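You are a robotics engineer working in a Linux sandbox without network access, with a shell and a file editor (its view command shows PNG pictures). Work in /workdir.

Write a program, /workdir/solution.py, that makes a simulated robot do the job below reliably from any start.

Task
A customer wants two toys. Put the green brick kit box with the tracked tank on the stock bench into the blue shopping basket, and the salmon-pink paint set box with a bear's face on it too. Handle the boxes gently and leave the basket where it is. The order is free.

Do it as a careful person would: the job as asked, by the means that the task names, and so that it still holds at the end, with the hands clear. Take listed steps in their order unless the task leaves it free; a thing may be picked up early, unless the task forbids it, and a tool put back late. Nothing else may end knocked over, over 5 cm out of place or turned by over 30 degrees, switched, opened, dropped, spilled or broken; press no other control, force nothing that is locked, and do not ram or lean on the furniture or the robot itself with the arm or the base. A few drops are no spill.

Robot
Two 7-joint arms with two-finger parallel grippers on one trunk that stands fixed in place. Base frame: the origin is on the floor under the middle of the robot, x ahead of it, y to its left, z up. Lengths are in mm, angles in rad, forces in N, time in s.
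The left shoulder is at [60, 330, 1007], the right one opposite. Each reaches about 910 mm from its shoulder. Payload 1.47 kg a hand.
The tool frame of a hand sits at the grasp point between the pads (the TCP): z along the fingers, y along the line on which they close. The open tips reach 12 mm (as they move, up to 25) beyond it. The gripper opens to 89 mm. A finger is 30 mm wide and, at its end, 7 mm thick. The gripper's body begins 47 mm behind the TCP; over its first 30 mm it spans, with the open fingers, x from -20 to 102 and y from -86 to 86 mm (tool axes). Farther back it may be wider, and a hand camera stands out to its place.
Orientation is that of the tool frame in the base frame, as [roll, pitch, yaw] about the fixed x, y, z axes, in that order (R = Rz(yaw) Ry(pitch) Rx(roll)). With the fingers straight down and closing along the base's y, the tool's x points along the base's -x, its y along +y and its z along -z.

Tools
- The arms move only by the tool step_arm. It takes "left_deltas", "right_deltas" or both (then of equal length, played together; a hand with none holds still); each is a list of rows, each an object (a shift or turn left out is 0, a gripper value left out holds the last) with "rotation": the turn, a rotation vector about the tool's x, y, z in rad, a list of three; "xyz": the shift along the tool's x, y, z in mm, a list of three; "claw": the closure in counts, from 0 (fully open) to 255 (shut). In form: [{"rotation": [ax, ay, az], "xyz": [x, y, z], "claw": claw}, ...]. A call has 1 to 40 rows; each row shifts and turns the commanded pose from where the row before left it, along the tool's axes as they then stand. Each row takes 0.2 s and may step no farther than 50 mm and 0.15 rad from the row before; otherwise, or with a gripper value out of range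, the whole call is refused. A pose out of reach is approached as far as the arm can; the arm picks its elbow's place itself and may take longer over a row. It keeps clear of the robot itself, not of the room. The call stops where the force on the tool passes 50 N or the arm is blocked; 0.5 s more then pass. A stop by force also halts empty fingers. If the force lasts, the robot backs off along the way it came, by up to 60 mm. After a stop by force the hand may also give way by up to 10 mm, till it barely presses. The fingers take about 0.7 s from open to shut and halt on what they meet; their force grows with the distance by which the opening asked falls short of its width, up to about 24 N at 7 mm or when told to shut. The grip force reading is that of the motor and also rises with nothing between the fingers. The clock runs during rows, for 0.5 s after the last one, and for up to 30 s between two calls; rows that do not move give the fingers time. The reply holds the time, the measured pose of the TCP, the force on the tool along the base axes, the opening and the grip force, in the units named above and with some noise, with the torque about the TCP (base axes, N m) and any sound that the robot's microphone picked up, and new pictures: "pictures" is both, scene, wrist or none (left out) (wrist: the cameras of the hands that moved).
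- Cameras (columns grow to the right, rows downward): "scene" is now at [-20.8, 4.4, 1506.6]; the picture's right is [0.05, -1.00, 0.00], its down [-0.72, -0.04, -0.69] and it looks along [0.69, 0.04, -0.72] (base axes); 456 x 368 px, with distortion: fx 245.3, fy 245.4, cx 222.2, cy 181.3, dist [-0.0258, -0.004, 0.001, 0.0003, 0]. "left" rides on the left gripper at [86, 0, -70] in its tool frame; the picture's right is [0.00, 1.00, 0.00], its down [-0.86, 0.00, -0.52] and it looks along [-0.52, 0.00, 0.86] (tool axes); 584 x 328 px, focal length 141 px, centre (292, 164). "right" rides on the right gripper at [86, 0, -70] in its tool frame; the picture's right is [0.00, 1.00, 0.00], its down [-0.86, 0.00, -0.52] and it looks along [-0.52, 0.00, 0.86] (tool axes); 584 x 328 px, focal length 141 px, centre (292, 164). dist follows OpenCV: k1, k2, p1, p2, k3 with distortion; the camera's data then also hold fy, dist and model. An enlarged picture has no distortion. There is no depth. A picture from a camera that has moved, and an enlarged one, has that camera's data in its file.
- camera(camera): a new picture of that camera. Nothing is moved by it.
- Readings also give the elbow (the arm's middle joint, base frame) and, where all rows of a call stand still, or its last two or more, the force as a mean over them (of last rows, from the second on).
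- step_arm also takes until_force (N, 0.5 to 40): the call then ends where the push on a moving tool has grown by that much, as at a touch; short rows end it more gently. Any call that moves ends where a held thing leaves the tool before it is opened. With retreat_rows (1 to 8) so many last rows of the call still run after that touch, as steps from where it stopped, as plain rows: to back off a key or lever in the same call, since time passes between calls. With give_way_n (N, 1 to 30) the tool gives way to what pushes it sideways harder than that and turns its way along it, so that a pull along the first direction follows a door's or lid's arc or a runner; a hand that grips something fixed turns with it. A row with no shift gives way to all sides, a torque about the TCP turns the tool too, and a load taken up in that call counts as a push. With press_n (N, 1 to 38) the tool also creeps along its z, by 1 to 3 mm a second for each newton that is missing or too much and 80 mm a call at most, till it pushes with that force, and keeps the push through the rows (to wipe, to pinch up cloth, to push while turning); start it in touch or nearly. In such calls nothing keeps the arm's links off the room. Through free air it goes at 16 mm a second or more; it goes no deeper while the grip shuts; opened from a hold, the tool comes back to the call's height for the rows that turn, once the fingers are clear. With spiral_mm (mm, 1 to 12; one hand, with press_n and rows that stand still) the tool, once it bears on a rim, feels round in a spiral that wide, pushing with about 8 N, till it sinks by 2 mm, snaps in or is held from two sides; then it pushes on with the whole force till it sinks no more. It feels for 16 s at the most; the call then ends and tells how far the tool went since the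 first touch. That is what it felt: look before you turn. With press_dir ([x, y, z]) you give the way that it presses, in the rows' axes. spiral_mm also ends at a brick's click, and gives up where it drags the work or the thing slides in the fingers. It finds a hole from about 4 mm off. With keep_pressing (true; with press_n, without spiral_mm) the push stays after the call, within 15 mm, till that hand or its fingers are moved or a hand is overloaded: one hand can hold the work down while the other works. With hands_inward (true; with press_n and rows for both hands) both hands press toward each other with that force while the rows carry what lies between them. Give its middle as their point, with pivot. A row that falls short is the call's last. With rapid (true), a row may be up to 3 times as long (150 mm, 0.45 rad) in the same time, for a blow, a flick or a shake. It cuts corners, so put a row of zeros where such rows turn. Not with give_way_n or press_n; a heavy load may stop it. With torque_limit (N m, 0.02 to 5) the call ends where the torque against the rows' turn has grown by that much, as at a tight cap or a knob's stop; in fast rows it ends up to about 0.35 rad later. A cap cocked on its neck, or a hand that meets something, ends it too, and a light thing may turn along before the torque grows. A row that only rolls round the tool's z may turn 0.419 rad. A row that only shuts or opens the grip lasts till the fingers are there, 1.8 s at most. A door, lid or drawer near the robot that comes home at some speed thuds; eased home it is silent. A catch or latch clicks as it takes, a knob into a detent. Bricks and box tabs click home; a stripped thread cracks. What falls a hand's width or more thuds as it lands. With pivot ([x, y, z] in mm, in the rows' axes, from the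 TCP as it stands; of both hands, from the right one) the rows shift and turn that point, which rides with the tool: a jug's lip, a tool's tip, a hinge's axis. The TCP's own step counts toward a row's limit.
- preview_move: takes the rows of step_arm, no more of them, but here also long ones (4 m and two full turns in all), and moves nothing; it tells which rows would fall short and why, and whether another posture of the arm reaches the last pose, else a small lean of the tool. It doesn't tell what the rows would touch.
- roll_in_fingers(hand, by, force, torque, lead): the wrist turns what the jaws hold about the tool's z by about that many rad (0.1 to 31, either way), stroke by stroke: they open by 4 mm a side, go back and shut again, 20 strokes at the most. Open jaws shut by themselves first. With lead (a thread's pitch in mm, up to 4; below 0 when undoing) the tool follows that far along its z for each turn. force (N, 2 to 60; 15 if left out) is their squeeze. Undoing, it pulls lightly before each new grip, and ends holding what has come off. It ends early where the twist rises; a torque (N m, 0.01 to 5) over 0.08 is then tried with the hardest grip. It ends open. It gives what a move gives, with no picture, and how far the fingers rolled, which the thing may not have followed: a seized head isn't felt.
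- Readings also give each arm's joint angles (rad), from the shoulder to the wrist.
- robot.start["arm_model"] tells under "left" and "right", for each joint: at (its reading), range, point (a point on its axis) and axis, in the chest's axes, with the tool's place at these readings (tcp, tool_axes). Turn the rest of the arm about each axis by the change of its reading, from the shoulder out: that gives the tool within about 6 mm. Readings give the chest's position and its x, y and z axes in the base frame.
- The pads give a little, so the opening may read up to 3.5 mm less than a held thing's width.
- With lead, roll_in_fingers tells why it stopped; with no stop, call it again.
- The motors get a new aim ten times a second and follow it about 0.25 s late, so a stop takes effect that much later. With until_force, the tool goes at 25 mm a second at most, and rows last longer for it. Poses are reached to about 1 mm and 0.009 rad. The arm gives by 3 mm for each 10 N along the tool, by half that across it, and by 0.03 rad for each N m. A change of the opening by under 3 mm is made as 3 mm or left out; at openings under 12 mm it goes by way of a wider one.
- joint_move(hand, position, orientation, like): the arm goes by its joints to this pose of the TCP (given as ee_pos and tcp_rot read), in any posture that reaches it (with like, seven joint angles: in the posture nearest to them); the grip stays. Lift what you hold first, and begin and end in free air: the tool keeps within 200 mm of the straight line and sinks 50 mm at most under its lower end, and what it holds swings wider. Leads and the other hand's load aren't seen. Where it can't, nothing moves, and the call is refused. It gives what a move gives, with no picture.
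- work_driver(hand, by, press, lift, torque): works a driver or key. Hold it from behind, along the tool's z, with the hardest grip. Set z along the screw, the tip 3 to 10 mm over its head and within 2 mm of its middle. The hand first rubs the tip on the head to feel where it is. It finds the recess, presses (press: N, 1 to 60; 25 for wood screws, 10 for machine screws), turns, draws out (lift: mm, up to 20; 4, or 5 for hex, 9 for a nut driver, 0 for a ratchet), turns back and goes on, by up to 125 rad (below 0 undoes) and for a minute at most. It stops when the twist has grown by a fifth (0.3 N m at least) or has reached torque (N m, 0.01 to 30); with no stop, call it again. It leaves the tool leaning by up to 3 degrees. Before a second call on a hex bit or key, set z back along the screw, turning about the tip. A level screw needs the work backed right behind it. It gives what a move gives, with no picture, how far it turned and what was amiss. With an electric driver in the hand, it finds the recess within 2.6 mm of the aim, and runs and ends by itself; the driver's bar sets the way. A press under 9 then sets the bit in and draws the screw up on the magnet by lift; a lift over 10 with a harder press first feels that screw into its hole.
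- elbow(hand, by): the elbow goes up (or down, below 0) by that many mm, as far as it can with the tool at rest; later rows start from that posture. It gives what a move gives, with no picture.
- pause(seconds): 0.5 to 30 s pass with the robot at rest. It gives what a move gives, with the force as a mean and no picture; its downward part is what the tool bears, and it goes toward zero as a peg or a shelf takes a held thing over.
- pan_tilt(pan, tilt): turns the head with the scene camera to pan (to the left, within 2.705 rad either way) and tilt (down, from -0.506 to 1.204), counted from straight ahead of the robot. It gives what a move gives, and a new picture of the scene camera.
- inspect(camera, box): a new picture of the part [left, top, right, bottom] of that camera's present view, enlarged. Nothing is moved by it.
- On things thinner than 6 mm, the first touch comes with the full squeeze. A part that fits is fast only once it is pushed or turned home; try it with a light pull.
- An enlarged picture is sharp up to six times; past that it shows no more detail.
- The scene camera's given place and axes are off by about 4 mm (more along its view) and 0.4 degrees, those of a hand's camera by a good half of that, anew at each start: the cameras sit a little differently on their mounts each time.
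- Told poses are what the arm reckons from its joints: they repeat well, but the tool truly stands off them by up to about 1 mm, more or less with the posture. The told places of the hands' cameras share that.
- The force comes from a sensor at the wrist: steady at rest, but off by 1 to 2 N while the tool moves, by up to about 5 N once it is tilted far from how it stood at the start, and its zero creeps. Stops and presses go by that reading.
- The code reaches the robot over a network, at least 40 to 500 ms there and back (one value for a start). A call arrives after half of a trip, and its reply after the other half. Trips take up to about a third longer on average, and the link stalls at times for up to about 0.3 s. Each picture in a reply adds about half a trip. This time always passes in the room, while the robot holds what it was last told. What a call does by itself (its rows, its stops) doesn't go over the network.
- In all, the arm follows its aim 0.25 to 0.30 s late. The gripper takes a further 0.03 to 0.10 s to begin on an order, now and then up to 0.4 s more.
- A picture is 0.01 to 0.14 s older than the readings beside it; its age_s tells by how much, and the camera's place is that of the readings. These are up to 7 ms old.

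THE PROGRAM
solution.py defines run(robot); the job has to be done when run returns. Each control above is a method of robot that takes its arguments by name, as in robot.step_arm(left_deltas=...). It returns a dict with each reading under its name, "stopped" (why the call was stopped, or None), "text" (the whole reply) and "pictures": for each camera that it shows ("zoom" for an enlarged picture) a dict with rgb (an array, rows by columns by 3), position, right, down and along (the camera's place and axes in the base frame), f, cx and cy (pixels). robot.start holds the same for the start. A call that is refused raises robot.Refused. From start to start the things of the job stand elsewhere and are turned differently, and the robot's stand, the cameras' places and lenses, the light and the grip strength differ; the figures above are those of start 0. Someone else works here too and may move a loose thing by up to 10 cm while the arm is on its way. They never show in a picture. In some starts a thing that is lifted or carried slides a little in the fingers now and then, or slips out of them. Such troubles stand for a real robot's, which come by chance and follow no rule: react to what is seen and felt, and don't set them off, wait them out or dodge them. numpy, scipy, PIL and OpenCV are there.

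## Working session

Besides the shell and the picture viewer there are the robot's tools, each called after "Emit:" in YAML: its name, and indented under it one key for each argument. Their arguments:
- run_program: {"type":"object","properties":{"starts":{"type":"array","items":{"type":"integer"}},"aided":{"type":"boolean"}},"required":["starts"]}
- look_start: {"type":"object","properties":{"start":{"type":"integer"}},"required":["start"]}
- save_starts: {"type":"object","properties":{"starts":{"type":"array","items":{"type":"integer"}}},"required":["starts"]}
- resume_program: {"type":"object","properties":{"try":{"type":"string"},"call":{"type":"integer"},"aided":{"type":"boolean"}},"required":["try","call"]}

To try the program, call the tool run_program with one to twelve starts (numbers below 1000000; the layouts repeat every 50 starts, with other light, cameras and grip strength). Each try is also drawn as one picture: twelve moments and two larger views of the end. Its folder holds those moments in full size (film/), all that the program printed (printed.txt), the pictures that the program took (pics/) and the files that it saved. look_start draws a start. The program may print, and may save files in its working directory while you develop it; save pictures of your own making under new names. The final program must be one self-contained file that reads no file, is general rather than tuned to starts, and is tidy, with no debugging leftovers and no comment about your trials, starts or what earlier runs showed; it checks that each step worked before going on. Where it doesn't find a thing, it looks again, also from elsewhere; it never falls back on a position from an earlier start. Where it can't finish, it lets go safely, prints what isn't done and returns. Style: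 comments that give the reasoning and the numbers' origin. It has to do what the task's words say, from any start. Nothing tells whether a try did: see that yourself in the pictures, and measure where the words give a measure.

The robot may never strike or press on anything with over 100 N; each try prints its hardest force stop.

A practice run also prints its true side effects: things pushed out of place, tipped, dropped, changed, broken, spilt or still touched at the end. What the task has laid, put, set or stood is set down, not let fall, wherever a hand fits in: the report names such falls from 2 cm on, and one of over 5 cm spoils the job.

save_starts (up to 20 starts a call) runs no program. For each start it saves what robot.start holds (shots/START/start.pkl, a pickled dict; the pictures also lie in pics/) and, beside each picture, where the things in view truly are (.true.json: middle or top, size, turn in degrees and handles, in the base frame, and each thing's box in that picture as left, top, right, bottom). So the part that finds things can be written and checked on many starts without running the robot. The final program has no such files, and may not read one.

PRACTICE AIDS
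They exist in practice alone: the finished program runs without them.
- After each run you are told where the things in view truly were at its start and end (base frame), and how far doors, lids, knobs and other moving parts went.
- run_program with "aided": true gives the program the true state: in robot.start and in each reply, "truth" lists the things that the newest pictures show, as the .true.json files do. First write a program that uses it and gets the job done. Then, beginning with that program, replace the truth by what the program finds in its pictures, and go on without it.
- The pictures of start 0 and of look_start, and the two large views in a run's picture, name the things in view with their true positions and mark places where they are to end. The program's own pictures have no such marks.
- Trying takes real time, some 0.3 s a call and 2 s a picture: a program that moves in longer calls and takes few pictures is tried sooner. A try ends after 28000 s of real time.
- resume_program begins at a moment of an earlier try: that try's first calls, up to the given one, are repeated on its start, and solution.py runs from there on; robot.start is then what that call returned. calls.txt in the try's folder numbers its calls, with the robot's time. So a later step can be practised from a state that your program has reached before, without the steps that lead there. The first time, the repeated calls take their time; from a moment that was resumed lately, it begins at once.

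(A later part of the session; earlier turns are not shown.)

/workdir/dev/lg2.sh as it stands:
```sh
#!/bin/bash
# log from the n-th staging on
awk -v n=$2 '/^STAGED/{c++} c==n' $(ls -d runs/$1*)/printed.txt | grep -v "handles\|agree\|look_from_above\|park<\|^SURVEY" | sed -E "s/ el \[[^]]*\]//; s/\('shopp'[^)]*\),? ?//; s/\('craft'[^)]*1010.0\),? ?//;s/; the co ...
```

```bash
cd /workdir; dev/lg2.sh 072_start1029 4 90
```

```text
STAGED wall salmon ([588, 269, 826], -109, 90) seen [587.5 269. 826.5] yaw 70.5 tilt 90 h210
 truth [('brick', [641, -13, 903], -3, 0, 1003), ('craft', [588, 269, 826], -109, 90, 853)]
186 819.6 l travel<look_from_side<help [467, 479, 1120] F [0, -0.8, -0.3] w 88.8 0.1 q7 -2 
187 829.7 l look_from_side<help_up<adv [466, 479, 890] F [0.2, -0.9, -0.6] w 88.8 0 q7 -2.6 
 truth [('brick', [641, -13, 903], -3, 0, 1003), ('craft', [588, 269, 826], -109, 90, 853)]
189 832.5 l rise<look_from_side<help_u [465, 478, 1120] F [0, -1.4, -0.1] w 88.8 0.1 q7 -2 
PLAN refit 2 [588.9 265.8 828.2] yaw 70.9 tilt 89 h210 z 800-856
PLAN push [588.9 265.8 826.5] yaw 70.9 tilt 0 h53 edge 251 now inf push 21.9 (array([736.2, 253.9, 853.4]), array([452.8, 271.1, 853.4]), array([-19.1
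PLAN push [588.9 265.8 826.5] yaw 70.9 tilt 0 h53 edge 251 now inf push 45 None
190 848 l travel<push<stand_up<help_ [737, 254, 1053] F [0, -0.7, -0.8] w 88.8 0.1 q7 -0.6 
191 849.5 l fingers<push<stand_up<help [737, 255, 1054] F [-0.2, -0.4, -0.4] w 59.5 0.1 q7 -0.6 
192 858.4 l push<stand_up<help_up<adva [736, 254, 853] F [-0.4, -0.6, -0.5] w 59.5 0.1 q7 -1 
193 870.8 l push<stand_up<help_up<adva [453, 270, 855] F [1.7, -2.1, 2.6] w 59.5 0 q7 -1.8 
194 879.6 l push<stand_up<help_up<adva [451, 270, 1054] F [-0.4, -0.8, -0.3] w 59.5 0 q7 -1.1 
 truth [('brick', [641, -13, 903], -3, 0, 1003), ('craft', [363, 353, 826], -135, 90, 853)]
207 929.3 l travel<look_from_side<help [209, 504, 1119] F [0.5, -1.5, -0.1] w 88.8 0 q7 -1.3 
208 939.4 l look_from_side<help_up<adv [210, 504, 890] F [0.3, -1.2, 0.2] w 88.8 0 q7 -1.7 
 truth [('brick', [641, -13, 903], -3, 0, 1003), ('craft', [363, 353, 826], -135, 90, 853)]
210 942.2 l rise<look_from_side<help_u [211, 503, 1121] F [0.2, -1.1, 0] w 88.8 0 q7 -1.3 
PLAN refit 2 [364.6 350.2 827.5] yaw 45.1 tilt 90 h210 z 800-855
PLAN push [364.6 350.2 826.5] yaw 45.1 tilt 0 h53 edge 249 now inf push 7.8 (array([475.9, 401.7, 843. ]), array([396.5, 291.6, 843. ]), array([45.1, 
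PLAN push [364.6 350.2 826.5] yaw 45.1 tilt 0 h53 edge 249 now inf push 45 None
211 959 l travel<push<stand_up<help_ [476, 402, 1044] F [-0.6, -0.4, 0.1] w 88.8 0.1 q7 0.6 
212 960.5 l fingers<push<stand_up<help [476, 402, 1043] F [-0.4, 0.1, -0.6] w 59.5 0 q7 0.6 
213 969.4 l push<stand_up<help_up<adva [477, 401, 842] F [-0.5, -0.1, -0.6] w 59.5 0 q7 0.6 
214 975.8 l push<stand_up<help_up<adva [397, 292, 844] F [0.1, 0.4, 0.3] w 59.5 0.2 q7 0.3 
215 984.7 l push<stand_up<help_up<adva [397, 292, 1043] F [-0.4, 0.1, -1] w 59.5 0.1 q7 0.3 
 truth [('brick', [641, -13, 903], -3, 0, 1003), ('craft', [292, 319, 826], -166, 90, 853)]
228 1034.1 l travel<look_from_side<help [131, 158, 1122] F [0.1, 0.2, 0.1] w 88.8 0 q7 -1 left hand out of reach, approached as far as the arm can: ro
PLAN refit 1 [293.8 316. 854.2] yaw 13 tilt 75 h210 z 800-908
PLAN rightings [293.8 316. 854.2] yaw 13 tilt 75 h210 left 8
PLAN swing [252. 222. 877.] [ 382. 432. 1005.] [-1. 0.] yaw [ 9. -16.]
229 1041 l travel<reach_round<swing<_ [267, 165, 1120] F [0.5, -0.2, -1.2] w 88.8 0.2 q7 -2 
233 1052.5 l travel<reach_round<swing<_ [248, 162, 1119] F [0.1, 0, -1.1] w 88.8 0.1 q7 0.3 
235 1062.5 l reach_round<swing<_swing<h [250, 162, 901] F [0.3, 0.2, -0.7] w 88.8 0 q7 0.7 
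236 1066 l reach_round<swing<_swing<h [252, 222, 878] F [-0.1, -0.6, -0.3] w 88.8 0.4 q7 0.7 
237 1067.8 l fingers<swing<_swing<help_ [252, 222, 878] F [-0.1, 0, -0.9] w 0 21.8 q7 0.7 
238 1069.5 l fingers<swing<_swing<help_ [252, 222, 878] F [0, 0.3, -1] w 88.3 0 q7 0.7 
239 1071.4 l swing<_swing<help_up<advan [250, 162, 902] F [0.4, 0.6, -1] w 88.3 0.1 q7 0.7 
240 1073.7 l rise<swing<_swing<help_up [249, 161, 1120] F [0.2, 0.4, -0.9] w 88.3 0.1 q7 0.4 
Looking again the fallen box didn't come up
 truth [('brick', [678, 0, 903], -9, 0, 1003), ('craft', [297, 351, 826], -172, 90, 853)]
250 1118.8 l travel<look_from_side<help [126, 185, 1120] F [0.8, 0.1, -0.3] w 88.3 0 q7 2.2 
251 1128.9 l look_from_side<help_up<adv [128, 184, 890] F [-0.3, 0.1, -0.2] w 88.3 0 q7 2.8 
 truth [('brick', [678, 0, 903], -9, 0, 1003), ('craft', [297, 351, 826], -172, 90, 853)]
253 1131.6 l rise<look_from_side<help_u [128, 185, 1120] F [0.5, -0.4, -0.4] w 88.3 0.2 q7 2.2 
PLAN refit 2 [297.9 352.1 829.5] yaw 8.2 tilt 91 h210 z 801-858
PLAN push [297.9 352.1 826.5] yaw 8.2 tilt 0 h53 edge 249 now 6.5 push 7 (array([408.7, 389.6, 843. ]), array([377.8, 388.2, 843. ]), array([ 8.2, 10.
PLAN push [297.9 352.1 826.5] yaw 8.2 tilt 0 h53 edge 249 now inf push 45 None
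PLAN swing [224. 427. 826.] [ 307. 343. 1008.] [0. 2.] yaw [10. 8.]
254 1147.7 l travel<reach_round<swing<_ [213, 490, 1120] F [0.4, -1.3, -0.3] w 88.3 0 q7 2.3 
Looking again the fingers don't get round the fallen box
 truth [('brick', [678, 0, 903], -9, 0, 1003), ('craft', [328, 298, 826], -171, 90, 853)]
265 1195.2 l travel<look_from_side<help [158, 132, 1120] F [-0.1, -0.2, -0.1] w 88.3 0.1 q7 2.3 
266 1205.3 l look_from_side<help_up<adv [159, 131, 890] F [0.1, -0.7, -0.1] w 88.3 0.2 q7 2.8 
 truth [('brick', [678, 0, 903], -9, 0, 1003), ('craft', [328, 298, 826], -171, 90, 853)]
268 1208.2 l rise<look_from_side<help_u [158, 132, 1121] F [0.2, 0, -0.1] w 88.3 0 q7 2.3 
PLAN refit 2 [328.1 298. 828.6] yaw 8.5 tilt 90 h210 z 800-857
PLAN push [328.1 298. 826.5] yaw 8.5 tilt 0 h53 edge 253 now inf push 6.2 (array([435.4, 357.3, 843. ]), array([379.4, 362.5, 843. ]), array([ 8.5, 18
PLAN push [328.1 298. 826.5] yaw 8.5 tilt 0 h53 edge 253 now inf push 45 None
269 1223.1 l travel<push<stand_up<help_ [436, 357, 1043] F [-1.2, -0.1, -0.4] w 88.3 0.1 q7 0.7 
270 1224.6 l fingers<push<stand_up<help [436, 356, 1043] F [-0.9, -0.2, -0.5] w 59.5 0.1 q7 0.7 
271 1233.5 l push<stand_up<help_up<adva [436, 358, 844] F [-0.7, 0.2, -0.3] w 59.5 0 q7 0.8 
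272 1236.7 l push<stand_up<help_up<adva [380, 363, 843] F [0, 0.2, -0.8] w 59.5 0.4 q7 1 
273 1245.7 l push<stand_up<help_up<adva [380, 363, 1043] F [-0.7, 0.1, -0.3] w 59.5 0.1 q7 0.9 
 truth [('brick', [678, 0, 903], -9, 0, 1003), ('craft', [302, 291, 826], -162, 90, 853)]
286 1292 l travel<look_from_side<help [185, 490, 1119] F [0.5, -1.5, 0] w 88.3 0.1 q7 -1.3 
287 1302.1 l look_from_side<help_up<adv [186, 489, 890] F [-0.6, -1.3, 0.2] w 88.3 0.2 q7 -1.7 
 truth [('brick', [678, 0, 903], -9, 0, 1003), ('craft', [302, 291, 826], -162, 90, 853)]
289 1305.1 l rise<look_from_side<help_u [186, 490, 1121] F [0.1, -1.3, -0.1] w 88.3 0 q7 -1.3 
PLAN refit 2 [302.9 289.3 827.7] yaw 19 tilt 90 h210 z 800-855
PLAN push [302.9 289.3 826.5] yaw 19 tilt 0 h53 edge 252 now 0.4 push 6.3 (array([425.5, 286.4, 843. ]), array([396.2, 270. , 843. ]), array([19. , 15
PLAN push [302.9 289.3 826.5] yaw 19 tilt 0 h53 edge 252 now inf push 45 None
PLAN swing [217. 350. 826.] [ 314. 269. 1008.] [ 0. -9.] yaw [10. 19.]
290 1319.3 l travel<reach_round<swing<_ [205, 413, 1120] F [0.3, -1.1, -0.5] w 88.3 0 q7 -0.3 
292 1332 l reach_round<swing<_swing<s [206, 413, 834] F [-0.3, -1.4, -0.1] w 88.3 0.1 q7 -0.8 
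293 1335.5 l reach_round<swing<_swing<s [216, 349, 827] F [0.1, -1.2, 0] w 88.3 0.1 q7 -0.8 
294 1337.6 l fingers<swing<_swing<stand [216, 349, 827] F [0.9, -2.7, 1.3] w 56.4 27.1 q7 -0.8 
295 1348.7 l swing<_swing<stand_up<help [315, 266, 1005] F [-0.6, -0.4, -3.5] w 52.4 22.9 q7 0.5 
296 1350.6 l swing<_swing<stand_up<help [315, 269, 991] F [-1.2, -0.1, -1.9] w 52.4 22.8 q7 0.5 stopped in row 1 (left hand): the force on the tool ch
297 1352.1 l fingers<swing<_swing<stand [314, 268, 991] F [-0.9, 0.1, -0.9] w 88.8 0.1 q7 0.5 
 truth []
OUT ok wall salmon ['flat', 'flat', "flat: fallen box didn't come up", 'flat:t get round the fallen box', 'flat', 'flat'] ([374, 289, 905], -161, 180)
 truth []
PLAN rightings [372. 289.3 905. ] yaw 20.1 tilt 0 h210 left 8
PLAN swing [430. 311. 948.] [355. 257. 957.] [-90. -0.] yaw [20. 49.]
315 1437.3 l travel<reach_round<swing<_ [452, 334, 1120] F [-0.1, -1, -1.8] w 88.8 0.1 q7 0.9 
319 1448.4 l travel<reach_round<swing<_ [439, 333, 1120] F [-0.4, -0.3, -1.9] w 88.8 0.1 q7 0.5 
321 1456.2 l reach_round<swing<_swing<_ [488, 331, 965] F [0, -0.8, -2] w 88.8 0.2 q7 0.4 
322 1459.7 l reach_round<swing<_swing<_ [430, 311, 947] F [0.5, -0.6, -1.6] w 88.8 0 q7 0.3 
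```

```bash
cd /workdir; cat dev/p_debug.py; cat dev/p_geom.py
```

```text
# ---- development instrumentation (not part of the final program) ----
import pickle, time, traceback
np.set_printoptions(precision=1, suppress=True)
LOG, TRUTH = [], {}
class Spy:
    def __init__(s, robot):
        s.r, s.start, s.Refused = robot, robot.start, robot.Refused
        s.now = robot.start; s.n = 0
        s.note('start', {}, robot.start)
    def note(s, name, kw, r):
        import sys as _s
        f = _s._getframe(2); st = []
        while f and len(st) < 5:
            st.append(f.f_code.co_name); f = f.f_back
        tag = '<'.join(x for x in st if x not in ('move', 'run', 'follow', 'look', 'deliver', '<module>', '<listcomp>'))
        for t in r.get('truth', []): TRUTH[t['name']] = t
        if 'clock' in r and 'left_ee_pos' in r: s.now = r
        if r.get('pictures'):
            LOG.append(dict(tag=tag, n=s.n, pictures=r['pictures'], truth=dict(TRUTH), seen=[t['name'] for t in r.get('truth', [])],
                            now={k: v for k, v in s.now.items() if k not in ('pictures', 'truth', 'arm_model')}))
        hands = [h for h in SHOULDER if (h + '_deltas' in kw or kw.get('hand') == h) and name != 'preview_move']
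        for h in hands:
            print(f"{s.n:3d} {r['clock']:6.1f} {h[0]} {tag[:26]:26s}", np.round(r[h+'_ee_pos']).astype(int).tolist(), 'F', r[h+'_wrist_force'], 'w', r[h+'_grip_width'], r[h+'_finger_force'],
                  'el', np.round(r[h+'_elbow']).astype(int).tolist(), 'q7 %.1f' % r[h+'_joint angles'][6], r['stopped'] or '', *[l for l in r['text'].split('\n') if 'sound' in l or 'short' in l])
        if 'truth' in r and r.get('pictures') and name != 'start':
            print('        truth', [(t['name'][:5], t['centre'], t['yaw'], t['tilt'], t.get('foot_top_z', [0, 0])[1]) for t in r['truth'] if 'kit' in t['name'] or 'shopping' in t['name']])
    def __getattr__(s, name):
        def call(**kw):
            r = getattr(s.r, name)(**kw); s.n += 1
            s.note(name, kw, r); return r
        return call
def _d(b): return 'None' if b is None else f"{b.middle if isinstance(b, Box) else b.pose.p} yaw {np.degrees(b.pose.yaw):.1f} tilt {np.degrees(np.arccos(np.clip(b.pose.R[2,2],-1,1))):.0f}" + (f" h{b.size[2]:.0f}" if isinstance(b, Box) else '')
def _wrap(owner, name, after):
    fn = owner[name] if isinstance(owner, dict) else getattr(owner, name)
    def w(*a, **k):
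        r = fn(*a, **k); after(r, *a); return r
    if isinstance(owner, dict): owner[name] = w
    else: setattr(owner, name, w)
_wrap(Job, 'survey', lambda r, j: print('SURVEY basket', _d(j.basket), *['| ' + t.colour + ' ' + _d(b) for t, b in j.boxes.items()]))
_wrap(globals(), 'agreement', lambda r, v, b, k: r > .2 and print(f'        agree {r:.2f} {b.toy.colour} {len(v)}v', _d(b)))
_wrap(globals(), 'fit_handles', lambda r, p, g, *a: a[1] != .35 and print(f'        handles {r[1]:.0f}/{len(p)}', _d(r[0])))
_wrap(globals(), 'best_plan', lambda p, box, k, o: p and print('PLAN', box.toy.colour, p.pick.hand, 'cost %.1f/%.1f' % (p.pick.cost, p.cost), 'tilt', np.degrees(np.arccos(-p.pick.hold.R[2, 2])).round(), p.pick.hold.p.round(), 'askew', wrap(2 * (p.pick.pose.yaw - box.pose.yaw)).round(2) / 2, (SHAPES[[p.pick.shape, p.shape]] * [57.3, 57.3, 1]).round().tolist(), (k.pose.inverse() @ p.pose).p.round()[:2], np.degrees((k.pose.inverse() @ p.pose).yaw).round()))
_wrap(Carry, 'check_grip', lambda r, c: print('        grip slid', c.hold.p - c.pick.hold.p, 'turn %.1f' % np.degrees(Rotation.from_matrix(c.hold.R @ c.pick.hold.R.T).as_rotvec()[1]), 'low %.0f' % c.held().corners[:, 2].min(), _d(c.held())))
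_wrap(globals(), 'best_push', lambda r, slab, hand, o, edge, cl: print('PLAN push', _d(slab), 'edge %.0f' % edge, 'now %.1f' % raising_costs(slab.size, slab.pose, hand, edge), 'push %.1f' % r[1], r[0] and (r[0].p[2], r[0].p[-3], np.degrees([r[0][0].yaw, r[0][-1].yaw, np.arccos(min(1, -r[0].R[0, 2, 2]))]))))
_run = run
def run(robot):
    try:
        _run(Spy(robot))
    except Exception:
        traceback.print_exc(file=__import__('sys').stdout)
    finally:
        pickle.dump(LOG, open('log2.pkl', 'wb'))
        print('\n' * 3 + ' ' * 3000)
_wrap(globals(), 'rightings', lambda r, box, hand, *a: print('PLAN rightings', _d(box), hand, len(r)))
_sw = Job.swing
def _swing(job, hand, box, rs):
    r = rs[0]
    print('PLAN swing', r.p[0].round(), r.p[-1].round(), np.degrees(np.arcsin(r.R[[0, -1], 2, 0].clip(-1, 1))).round(), 'yaw', np.degrees(np.arctan2(r.R[[0, -1], 0, 1], -r.R[[0, -1], 1, 1])).round())
    _sw(job, hand, box, rs)
Job.swing = _swing
_wrap(globals(), 'refit_fallen', lambda r, v, box, k: print('PLAN refit', len(v), _d(r), 'z %.0f-%.0f' % (r.corners[:, 2].min(), r.corners[:, 2].max())))
"""Puts the brick kit box and the paint set box into the shopping basket.

The program looks, takes one step, and looks again, until it sees both boxes in the
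basket. A step either carries a standing box there or helps a fallen one up, so a box
that was moved or has slipped out is dealt with wherever it is found next.
"""
from collections import namedtuple
from dataclasses import dataclass, replace
from functools import reduce

import cv2
import numpy as np
from scipy.optimize import differential_evolution
from scipy.spatial import KDTree
from scipy.spatial.transform import Rotation

# ---------------------------------------------------------------------------
# The room and the robot (mm, rad, N)
# ---------------------------------------------------------------------------
UP = np.array([0., 0., 1.])
BENCH_Z = 800.                      # top of the stock bench

# The basket, measured in pictures taken from straight above it. Its walls
# taper, and its two yellow handles lie folded on the rim.
FLOOR_Z = BENCH_Z + 3.
FLOOR_HALF = np.array([175., 110.])
MOUTH_HALF = np.array([208., 138.])
CORNER_RADIUS = 25.
RIM_Z = BENCH_Z + 230.              # highest point: the handles' hinges
CARRY_Z = RIM_Z + 35.               # a carried box's lowest corner: room for it to slide a little
CLEAR_Z = RIM_Z + 90.               # with the TCP this high, the whole hand passes over everything

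SHOULDER = {"left": np.array([60., 330., 1007.]), "right": np.array([60., -330., 1007.])}
OTHER_HAND = {"left": "right", "right": "left"}
# From the arm model: the wrist joint lies 247 behind the TCP and 76 beside the
# tool's axis; upper arm and forearm span 649, of which the arm uses about 640.
WRIST_BACK, WRIST_ASIDE, ARM_SPAN = 247., 76., 636.
FULL_OPENING = 88.8

Toy = namedtuple("Toy", "name colour size weight")
BRICK_KIT = Toy("brick kit box", "green", (280., 60., 200.), 4.2)
PAINT_SET = Toy("paint set box", "salmon", (160., 53., 210.), 2.9)


def unit(v):
    return v / np.linalg.norm(v, axis=-1, keepdims=True)


def batches(items, size=100):
    """The items in slices, which keeps the arrays that grow from them small."""
    return [items[k:k + size] for k in range(0, len(items), size)]


def wrap(angle):
    return (angle + np.pi) % (2 * np.pi) - np.pi


def turn(rotvec):
    """Rotation matrices of rotation vectors, for any leading shape."""
    rotvec = np.asarray(rotvec, float)
    flat = Rotation.from_rotvec(rotvec.reshape(-1, 3)).as_matrix()
    return flat.reshape(rotvec.shape[:-1] + (3, 3))


def yawed(yaw):
    return turn(np.asarray(yaw)[..., None] * UP)


FLAT = turn([np.pi / 2, 0., 0.])    # lays an upright box on its broad side
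FLIP = np.diag([1., -1., -1.])      # the tool's axes with the fingers down and the camera ahead


@dataclass
class Pose:
    """A place and a turn; both may carry the same leading axes."""
    p: np.ndarray
    R: np.ndarray

    def __matmul__(self, other):
        return Pose(self.p + (self.R @ other.p[..., None])[..., 0], self.R @ other.R)

    def __getitem__(self, index):
        return Pose(self.p[index], self.R[index])

    def __len__(self):
        return len(self.p)

    def inverse(self):
        back = np.swapaxes(self.R, -1, -2)
        return Pose(-(back @ self.p[..., None])[..., 0], back)

    def place(self, points):
        return self.p[..., None, :] + points @ np.swapaxes(self.R, -1, -2)

    def local(self, points):
        return (points.reshape(-1, 3) @ self.R - self.p @ self.R).reshape(points.shape)

    def shifted(self, by):
        return Pose(self.p + by, self.R)

    @property
    def yaw(self):
        return np.arctan2(self.R[..., 1, 0], self.R[..., 0, 0])


def upright(x, y, z, yaw):
    return Pose(np.stack(np.broadcast_arrays(x, y, z), -1).astype(float), yawed(yaw))


def pointing(yaw, tilt):
    """Tool axes with the camera toward yaw and the fingers tilted that way from straight down."""
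    return yawed(yaw) @ turn(np.multiply.outer(tilt, [0., -1., 0.])) @ FLIP


def heading(tool):
    """The tool's yaw once its fingers are swung straight down by the shortest way."""
    x, fingers = tool.R[..., 0], tool.R[..., 2]
    level = x + fingers * x[..., 2:] / np.maximum(1 - fingers[..., 2:], 1e-6)
    return np.arctan2(level[..., 1], level[..., 0])


def beyond_outline(points, half, radius=0.):
    """How far points lie outside a rectangle or a block with rounded corners; below 0 inside."""
    beyond = [np.abs(points[..., k]) - (extent - radius) for k, extent in enumerate(half)]
    outside = np.sqrt(sum(np.maximum(part, 0) ** 2 for part in beyond))
    return outside + np.minimum(reduce(np.maximum, beyond), 0) - radius


@dataclass
class Box:
    """A toy's box. Its frame is in the middle of the face it rests on, with z up."""
    toy: Toy
    size: np.ndarray
    pose: Pose

    def distance(self, points):
        return beyond_outline(self.pose.local(points) - UP * self.size / 2, self.size / 2)

    @property
    def corners(self):
        return self.pose.place(box_points(self.size))

    @property
    def middle(self):
        return self.pose.p + self.pose.R[:, 2] * self.size[2] / 2

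    @property
    def stands(self):
        return self.pose.R[2, 2] > np.cos(.2)       # from 0.25 rad on it would tip

    @property
    def lies(self):
        """Whether it lies flat on the bench; its top is seen to 7 mm, and the lowest blister pack is 27 high."""
        return self.corners[:, 2].max() < BENCH_Z + self.size[1] + 15


@dataclass
class Basket:
    """The basket. Its frame is in the middle of its floor, with x along its length."""
    pose: Pose
    solid: bool = False     # for work beside it, where its inside is no free room

    def beyond_wall(self, points):
        """How far the points lie outside the inner wall at their own height."""
        local = self.pose.local(points)
        half = [np.interp(local[..., 2], [0, RIM_Z - FLOOR_Z], ends) for ends in zip(FLOOR_HALF, MOUTH_HALF)]
        return beyond_outline(local, half, CORNER_RADIUS)

    def holds(self, box):
        """Whether the box is down in the basket, and doesn't lie on its rim."""
        return self.beyond_wall(box.middle) < 0 and box.middle[2] < RIM_Z - 20

    def distance(self, points):
        # Wall and handle together are 19 thick; the grips on the short ends stand out by 27 more.
        beyond = self.beyond_wall(points)
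        thick = np.where(np.abs(self.pose.local(points)[..., 1]) < 65, 46., 19.)
        # They reach 40 down from the rim; below that there is only the wall.
        outside = np.minimum(np.maximum(beyond - thick, RIM_Z - 40 - points[..., 2]), beyond - 5)
        aside = outside if self.solid else np.maximum(-beyond, beyond - thick)
        return np.maximum(aside, points[..., 2] - RIM_Z)


def box_points(size, counts=(2, 2, 2)):
    """A grid of points through a box, in its frame; by default its corners."""
    grid = np.meshgrid(*(np.linspace(-.5, .5, n) for n in counts), indexing="ij")
    return (np.stack(grid, -1).reshape(-1, 3) + UP / 2) * size


def resting(size, xy, z, R):
    """Poses of a box turned by R, the middle of its foot over xy and its lowest corner at z."""
    lowest = (box_points(size) @ R[..., 2, :, None]).min((-1, -2))
    return Pose(np.stack(np.broadcast_arrays(xy[..., 0], xy[..., 1], z - lowest), -1), R)
```

```bash
cd /workdir; awk '$1>=226 && $1<=266 && $1 ~ /^[0-9]+$/ || /truth/ && p {print} $1==226{p=1} $1==266{p=0}' runs/072_start1029/printed.txt | sed -E 's/\.0\b//g; s/ +/ /g' | cut -c1-220 | grep -v "^ truth \[\]" | uniq | head -60; sed -n 228,256p runs/072_start1029/calls.txt | cut -c1-150
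```

```text
226 1028.5 l travel<look_from_above<hel [381, 321, 1230] F [-0.7, -0.2, 0.3] w 88.8 0.2 el [-145, 264, 1212] q7 -0.2 
 truth [('brick', [641, -13, 903], -3, 0, 1003), ('shopp', [644, 26, 908], -3, 0, 1016), ('craft', [292, 319, 826], -166, 90, 853)]
228 1034.1 l travel<look_from_side<help [131, 158, 1122] F [0.1, 0.2, 0.1] w 88.8 0 el [236, 92, 972] q7 -1 left hand out of reach, approached as far as the arm can: row 12 (row 12: the arm would meet the robot's body; s
229 1041 l travel<reach_round<swing<_ [267, 165, 1120] F [0.5, -0.2, -1.2] w 88.8 0.2 el [304, 185, 916] q7 -2 
231 1044.9 l travel<park<reach_round<sw [330, 520, 1270] F [-0.6, -0.5, -0.1] w 88.8 0 el [267, 251, 1206] q7 -1.5 
232 1048.5 l park<reach_round<swing<_sw [330, 520, 1270] F [-0.8, -0.3, -0.2] w 88.8 0.1 el [-43, 279, 1282] q7 -0.6 
233 1052.5 l travel<reach_round<swing<_ [248, 162, 1119] F [0.1, 0, -1.1] w 88.8 0.1 el [-100, 173, 1203] q7 0.3 
235 1062.5 l reach_round<swing<_swing<h [250, 162, 901] F [0.3, 0.2, -0.7] w 88.8 0 el [-79, 136, 1185] q7 0.7 
236 1066 l reach_round<swing<_swing<h [252, 222, 878] F [-0.1, -0.6, -0.3] w 88.8 0.4 el [-86, 148, 1192] q7 0.7 
237 1067.8 l fingers<swing<_swing<help_ [252, 222, 878] F [-0.1, 0, -0.9] w 0 21.8 el [-85, 146, 1191] q7 0.7 
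238 1069.5 l fingers<swing<_swing<help_ [252, 222, 878] F [0, 0.3, -1] w 88.3 0 el [-86, 149, 1192] q7 0.7 
239 1071.4 l swing<_swing<help_up<advan [250, 162, 902] F [0.4, 0.6, -1] w 88.3 0.1 el [-78, 137, 1186] q7 0.7 
240 1073.7 l rise<swing<_swing<help_up [249, 161, 1120] F [0.2, 0.4, -0.9] w 88.3 0.1 el [-79, 193, 1232] q7 0.4 
241 1077.2 l travel<park<park_both<surv [329, 520, 1272] F [-0.7, -0.2, 0.1] w 88.3 0.1 el [-85, 360, 1265] q7 -0.4 
242 1079.1 l park<park_both<survey<w<_f [330, 520, 1270] F [-0.7, -0.2, -0.3] w 88.3 0 el [-43, 280, 1282] q7 -0.6 
 truth [('brick', [678, 0, 903], -9, 0, 1003), ('shopp', [685, 38, 908], -9, 0, 1016), ('craft', [297, 351, 826], -172, 90, 853)]
244 1086.2 l travel<look_from_above<sur [640, 61, 1232] F [-0.5, -0.4, -0.3] w 88.3 0.1 el [139, 312, 1293] q7 0.1 
 truth [('brick', [678, 0, 903], -9, 0, 1003), ('shopp', [685, 38, 908], -9, 0, 1016), ('craft', [297, 351, 826], -172, 90, 853)]
246 1102.8 l travel<look_from_above<sur [244, 349, 1231] F [0.3, -0.5, 0.2] w 88.3 0.1 el [-204, 247, 1118] q7 -0.2 
 truth [('brick', [678, 0, 903], -9, 0, 1003), ('shopp', [685, 38, 908], -9, 0, 1016), ('craft', [297, 351, 826], -172, 90, 853)]
248 1112.8 l travel<look_from_above<hel [381, 349, 1230] F [-0.4, -0.6, 0.3] w 88.3 0 el [-144, 265, 1214] q7 -0.2 
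 truth [('brick', [678, 0, 903], -9, 0, 1003), ('shopp', [685, 38, 908], -9, 0, 1016), ('craft', [297, 351, 826], -172, 90, 853)]
250 1118.8 l travel<look_from_side<help [126, 185, 1120] F [0.8, 0.1, -0.3] w 88.3 0 el [-28, 432, 1272] q7 2.2 
251 1128.9 l look_from_side<help_up<adv [128, 184, 890] F [-0.3, 0.1, -0.2] w 88.3 0 el [25, 308, 1302] q7 2.8 
 truth [('brick', [678, 0, 903], -9, 0, 1003), ('shopp', [685, 38, 908], -9, 0, 1016), ('craft', [297, 351, 826], -172, 90, 853)]
253 1131.6 l rise<look_from_side<help_u [128, 185, 1120] F [0.5, -0.4, -0.4] w 88.3 0.2 el [-30, 432, 1272] q7 2.2 
254 1147.7 l travel<reach_round<swing<_ [213, 490, 1120] F [0.4, -1.3, -0.3] w 88.3 0 el [326, 447, 943] q7 2.3 
256 1150.6 l travel<park<reach_round<sw [263, 502, 1184] F [0.1, -1, -0.1] w 88.3 0.2 el [300, 503, 1041] q7 2.1 left hand out of reach, approached as far as the arm can: row 8 (row 8: the arm would meet the robot's body
257 1155.4 l park<reach_round<swing<_sw [330, 521, 1270] F [-0.5, -0.6, -0.4] w 88.3 0.1 el [-42, 280, 1282] q7 -0.6 
 truth [('brick', [678, 0, 903], -9, 0, 1003), ('shopp', [685, 38, 908], -9, 0, 1016), ('craft', [328, 298, 826], -171, 90, 853)]
259 1162.5 l travel<look_from_above<sur [638, 60, 1231] F [-0.6, -0.6, 0.3] w 88.3 0 el [138, 312, 1294] q7 0.1 
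 truth [('brick', [678, 0, 903], -9, 0, 1003), ('shopp', [685, 38, 908], -9, 0, 1016), ('craft', [328, 298, 826], -171, 90, 853)]
261 1178.4 l travel<look_from_above<sur [276, 305, 1231] F [-0.1, -0.9, -0.4] w 88.3 0 el [-199, 269, 1140] q7 -0.3 
 truth [('brick', [678, 0, 903], -9, 0, 1003), ('shopp', [685, 38, 908], -9, 0, 1016), ('craft', [328, 298, 826], -171, 90, 853)]
263 1189.4 l travel<look_from_above<hel [380, 303, 1230] F [-0.7, -0.6, 0.7] w 88.3 0.1 el [-147, 265, 1211] q7 -0.3 
 truth [('brick', [678, 0, 903], -9, 0, 1003), ('shopp', [685, 38, 908], -9, 0, 1016), ('craft', [328, 298, 826], -171, 90, 853)]
265 1195.2 l travel<look_from_side<help [158, 132, 1120] F [-0.1, -0.2, -0.1] w 88.3 0.1 el [9, 376, 1297] q7 2.3 
266 1205.3 l look_from_side<help_up<adv [159, 131, 890] F [0.1, -0.7, -0.1] w 88.3 0.2 el [61, 259, 1296] q7 2.8 
228 1034.1 s step_arm
229 1041.0 s step_arm
230 1041.4 s preview_move
231 1044.9 s step_arm
232 1048.5 s joint_move
233 1052.5 s step_arm
234 1052.9 s preview_move
235 1062.5 s step_arm
236 1066.0 s step_arm
237 1067.8 s step_arm
238 1069.5 s step_arm
239 1071.4 s step_arm
240 1073.7 s step_arm
241 1077.2 s step_arm
242 1079.1 s joint_move
243 1080.5 s pan_tilt
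244 1086.2 s step_arm
245 1086.6 s camera
246 1102.8 s step_arm
247 1103.2 s camera
248 1112.8 s step_arm
249 1113.2 s camera
250 1118.8 s step_arm
251 1128.9 s step_arm
252 1129.2 s camera
253 1131.6 s step_arm
254 1147.7 s step_arm
255 1148.1 s preview_move
256 1150.6 s step_arm
```

```bash
cd /workdir; dev/lg2.sh 072_start1024 1 24; echo ------; dev/lg2.sh 072_start1033 2 26; echo -----; dev/lg2.sh 072_start1038 2 36
```

```text
STAGED packs green ([485, -499, 861], 179, 90) seen [ 486.3 -501. 859.7] yaw -89.8 tilt 77 h280
 truth [('brick', [485, -499, 861], 179, 90, 906), ]
 36 154.1 r travel<look_from_side<help [424, -268, 1119] F [1.8, 0.8, -0.2] w 88.8 0.1 q7 1.2 
 37 163.9 r look_from_side<help_up<adv [422, -264, 890] F [1.6, 1, -0.2] w 88.8 0.1 q7 1.5 
 truth [('brick', [485, -499, 861], 179, 90, 906), ]
 39 166.2 r rise<look_from_side<help_u [421, -265, 1121] F [2.3, 1, -0.2] w 88.8 0 q7 1.2 
PLAN refit 2 [ 484.6 -502.4 856.9] yaw -91.1 tilt 84 h280 z 812-902
PLAN rightings [ 484.6 -502.4 856.9] yaw -91.1 tilt 84 h280 right 6
PLAN swing [ 602. -587. 869.] [ 582. -287. 997.] [ 6. 15.] yaw [ 0. 32.]
 40 176.1 r travel<reach_round<swing<_ [540, -620, 1122] F [-7.3, -2.8, 1] w 88.8 0 q7 -0.4 
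 42 186.4 r reach_round<swing<_swing<h [584, -645, 889] F [-7.1, -2.6, 1.1] w 88.8 0 q7 -0.7 
 43 189.6 r reach_round<swing<_swing<h [603, -587, 869] F [-7.3, -2.8, 1.1] w 88.8 0 q7 -0.8 
 44 191.4 r fingers<swing<_swing<help_ [603, -588, 874] F [-9.2, -3.6, 10.3] w 70.8 21.4 q7 -0.8 
 45 203.6 r swing<_swing<help_up<advan [451, -548, 1077] F [-9.1, -3.5, 0.5] w 63.6 21.7 q7 -1.9 stopped in row 22 (right hand): the force on the tool
 46 215.7 r swing<_swing<help_up<advan [603, -587, 885] F [-4.8, -2.7, 1.6] w 61.2 22 q7 -0.8 stopped in row 21 (right hand): the force on the tool ch
 47 217 r fingers<swing<_swing<help_ [603, -589, 885] F [-7.2, -2.7, 0.3] w 88.8 0.8 q7 -0.8 
 48 218.6 r swing<_swing<help_up<advan [582, -647, 903] F [-7.2, -3, 0.7] w 88.8 0.1 q7 -0.7 
 49 220.5 r rise<swing<_swing<help_up [544, -624, 1120] F [-7.1, -2.9, 0.4] w 88.8 0 q7 -0.4 
Looking again the fallen box didn't come up
 truth [('brick', [485, -509, 857], 174, 90, 887), ]
 59 269.8 r travel<look_from_side<help [424, -278, 1119] F [2.1, 0.6, -0.1] w 88.8 0 q7 1.2 
 60 279.6 r look_from_side<help_up<adv [426, -276, 890] F [2.1, 0.8, 0] w 88.8 0 q7 1.5 
 truth [('brick', [485, -509, 857], 174, 90, 887), ]
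 62 281.8 r rise<look_from_side<help_u [425, -278, 1120] F [2.3, 0.7, -0.6] w 88.8 0 q7 1.2 
------
STAGED packs green ([538, -471, 870], -165, 88) seen [ 542.7 -475.9 857.3] yaw 12.4 tilt 73 h200
 truth [('brick', [538, -471, 870], -165, 88, 915), ]
214 892.5 r travel<look_from_side<help [304, -613, 1121] F [0.3, -0.5, 0.8] w 88.7 0.1 q7 -1.5 
215 902.7 r look_from_side<help_up<adv [305, -612, 890] F [0.1, -0.9, 0.9] w 88.3 0 q7 -1.9 
 truth [('brick', [538, -471, 870], -165, 88, 915), ]
217 905.4 r rise<look_from_side<help_u [305, -614, 1121] F [0.2, -0.7, 0.6] w 88.7 0.1 q7 -1.5 
PLAN refit 2 [ 538.5 -472.8 869. ] yaw 12.8 tilt 87 h200 z 823-915
PLAN rightings [ 538.5 -472.8 869. ] yaw 102.5 tilt 85 h280 right 5
PLAN swing [ 615. -540. 878.] [ 443. -342. 997.] [ 6. 30.] yaw [ 5. 74.]
218 913.2 r travel<reach_round<swing<_ [585, -593, 1119] F [0.1, -1.1, 2] w 88.3 0 q7 -0.2 
220 923.5 r reach_round<swing<_swing<h [594, -599, 893] F [0.1, -1.2, 2.1] w 88.7 0.1 q7 -0.5 
221 927 r reach_round<swing<_swing<h [614, -540, 878] F [-1.1, -2.7, 3] w 88.7 0.9 q7 -0.5 
222 929 r fingers<swing<_swing<help_ [614, -539, 878] F [0.2, -1.4, 2.2] w 65.2 27.2 q7 -0.5 
223 945.9 r swing<_swing<help_up<advan [417, -439, 1084] F [0.7, -1.2, -1.9] w 59.3 25.8 q7 -1.6 
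224 952.3 r swing<_swing<help_up<advan [443, -351, 1018] F [-0.7, -0.2, -1.8] w 59.3 25.6 q7 -1.4 stopped in row 18 (right hand): the force on the too
225 958.4 r swing<_swing<help_up<advan [417, -435, 1087] F [0.4, -0.7, 0.1] w 59.3 26.2 q7 -1.6 stopped in row 18 (right hand): the force on the tool 
226 959.6 r fingers<swing<_swing<help_ [417, -435, 1087] F [0.5, -1.3, 2.2] w 88.7 0.1 q7 -1.6 
227 961.5 r swing<_swing<help_up<advan [401, -498, 1094] F [0.5, -1.5, 2] w 88.7 0 q7 -1.6 
228 962.6 r rise<swing<_swing<help_up [402, -498, 1121] F [0.5, -1.5, 2.1] w 88.7 0.1 q7 -1.6 
Looking again the fallen box didn't come up
 truth [('brick', [188, -366, 30], -84, 90, 60), ]
 truth []
OUT BAD packs green ["leans73: fallen box didn't come up"] ([188, -366, 30], -84, 90) basket moved [0. 0.]

 
-----
STAGED packs green ([512, -520, 854], -179, 76) seen [ 507.9 -513.2 862.2] yaw 0.6 tilt 70 h200
 truth [('brick', [512, -520, 854], -179, 76, 907), ]
 85 357.5 r travel<look_from_side<help [262, -656, 1120] F [1.1, -0.4, 0.9] w 88.9 0.2 q7 -1.6 
 86 367.3 r look_from_side<help_up<adv [263, -654, 890] F [1.4, -0.1, 0.9] w 88.9 0 q7 -1.9 
 truth [('brick', [512, -520, 854], -179, 76, 907), ]
 88 369.3 r rise<look_from_side<help_u [264, -654, 1121] F [1.3, -0.3, 0.5] w 88.9 0.1 q7 -1.5 
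PLAN refit 2 [ 511.5 -518.1 854.7] yaw 1.5 tilt 76 h200 z 800-909
PLAN rightings [ 511.5 -518.1 854.7] yaw 1.5 tilt 76 h200 right 8
PLAN swing [ 513. -596. 875.] [ 509. -421. 995.] [ 4. 15.] yaw [-3. 1.]
 89 376 r travel<reach_round<swing<_ [482, -642, 1120] F [1, -0.2, 0.5] w 88.9 0 q7 -0.2 
 91 385.6 r reach_round<swing<_swing<h [498, -654, 897] F [0.8, 0, 0.6] w 88.9 0 q7 -0.5 
 92 388.9 r reach_round<swing<_swing<h [514, -596, 876] F [0.7, -0.9, 2.1] w 89.3 0.2 q7 -0.5 
 93 390.6 r fingers<swing<_swing<help_ [513, -596, 875] F [0.9, 1.9, 0.8] w 62.8 27.8 q7 -0.5 
 94 401.9 r swing<_swing<help_up<advan [510, -421, 1001] F [-0.1, 2.4, 8.4] w 60.5 27.5 q7 -0.1 
 95 412 r swing<_swing<help_up<advan [513, -601, 879] F [0.3, -4.7, 9.6] w 60.8 27.8 q7 -0.5 
 96 413.2 r fingers<swing<_swing<help_ [513, -598, 872] F [1.3, 0.7, 2.4] w 89.3 0.1 q7 -0.6 
 97 414.8 r swing<_swing<help_up<advan [498, -657, 896] F [1.3, 0.2, 0.3] w 88.9 0.1 q7 -0.5 
 98 416.6 r rise<swing<_swing<help_up [478, -643, 1120] F [0.9, -0.4, -0.1] w 88.9 0 q7 -0.2 
Looking again the fallen box didn't come up
 truth [('brick', [520, -504, 853], -179, 76, 906), ]
108 464.3 r travel<look_from_side<help [271, -640, 1120] F [1.6, -0.1, 0.8] w 88.9 0 q7 -1.5 
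109 474.1 r look_from_side<help_up<adv [271, -640, 890] F [1.3, -0.2, 0.8] w 88.9 0 q7 -1.9 
 truth [('brick', [520, -504, 853], -179, 76, 906), ]
111 476.2 r rise<look_from_side<help_u [270, -638, 1121] F [1.9, -0.3, 0.5] w 88.9 0 q7 -1.5 
PLAN refit 2 [ 519.3 -504. 855.2] yaw 0.9 tilt 76 h200 z 800-910
PLAN rightings [ 519.3 -504. 855.2] yaw 0.9 tilt 76 h200 right 8
PLAN swing [ 520. -582. 875.] [ 518. -407. 995.] [ 4. 15.] yaw [-2. 1.]
112 482.6 r travel<reach_round<swing<_ [496, -635, 1121] F [1, 0, 0.6] w 88.9 0 q7 -0.2 
114 492.2 r reach_round<swing<_swing<h [504, -639, 898] F [1.3, 0.1, 0.6] w 88.9 0 q7 -0.5 
115 495.4 r reach_round<swing<_swing<h [520, -582, 875] F [2, -0.7, 2.2] w 89.3 0.1 q7 -0.5 
116 497.1 r fingers<swing<_swing<help_ [520, -581, 874] F [1.4, 0.6, 0.8] w 62.8 27.5 q7 -0.5 
117 506.6 r swing<_swing<help_up<advan [519, -432, 1004] F [2.1, 1, -1.6] w 60.5 26.9 q7 -0.2 stopped in row 22 (right hand): the force on the tool ch
118 515.7 r swing<_swing<help_up<advan [520, -584, 880] F [1.5, -4, 8.5] w 60.5 27 q7 -0.5 
119 516.9 r fingers<swing<_swing<help_ [520, -582, 876] F [1.5, 0.9, 2.3] w 88.9 0.2 q7 -0.6 
120 518.5 r swing<_swing<help_up<advan [504, -641, 898] F [1.2, -0.2, 0.3] w 88.9 0 q7 -0.5 
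121 520.4 r rise<swing<_swing<help_up [495, -635, 1120] F [1.1, 0.3, 0.8] w 88.9 0.1 q7 -0.2 
```

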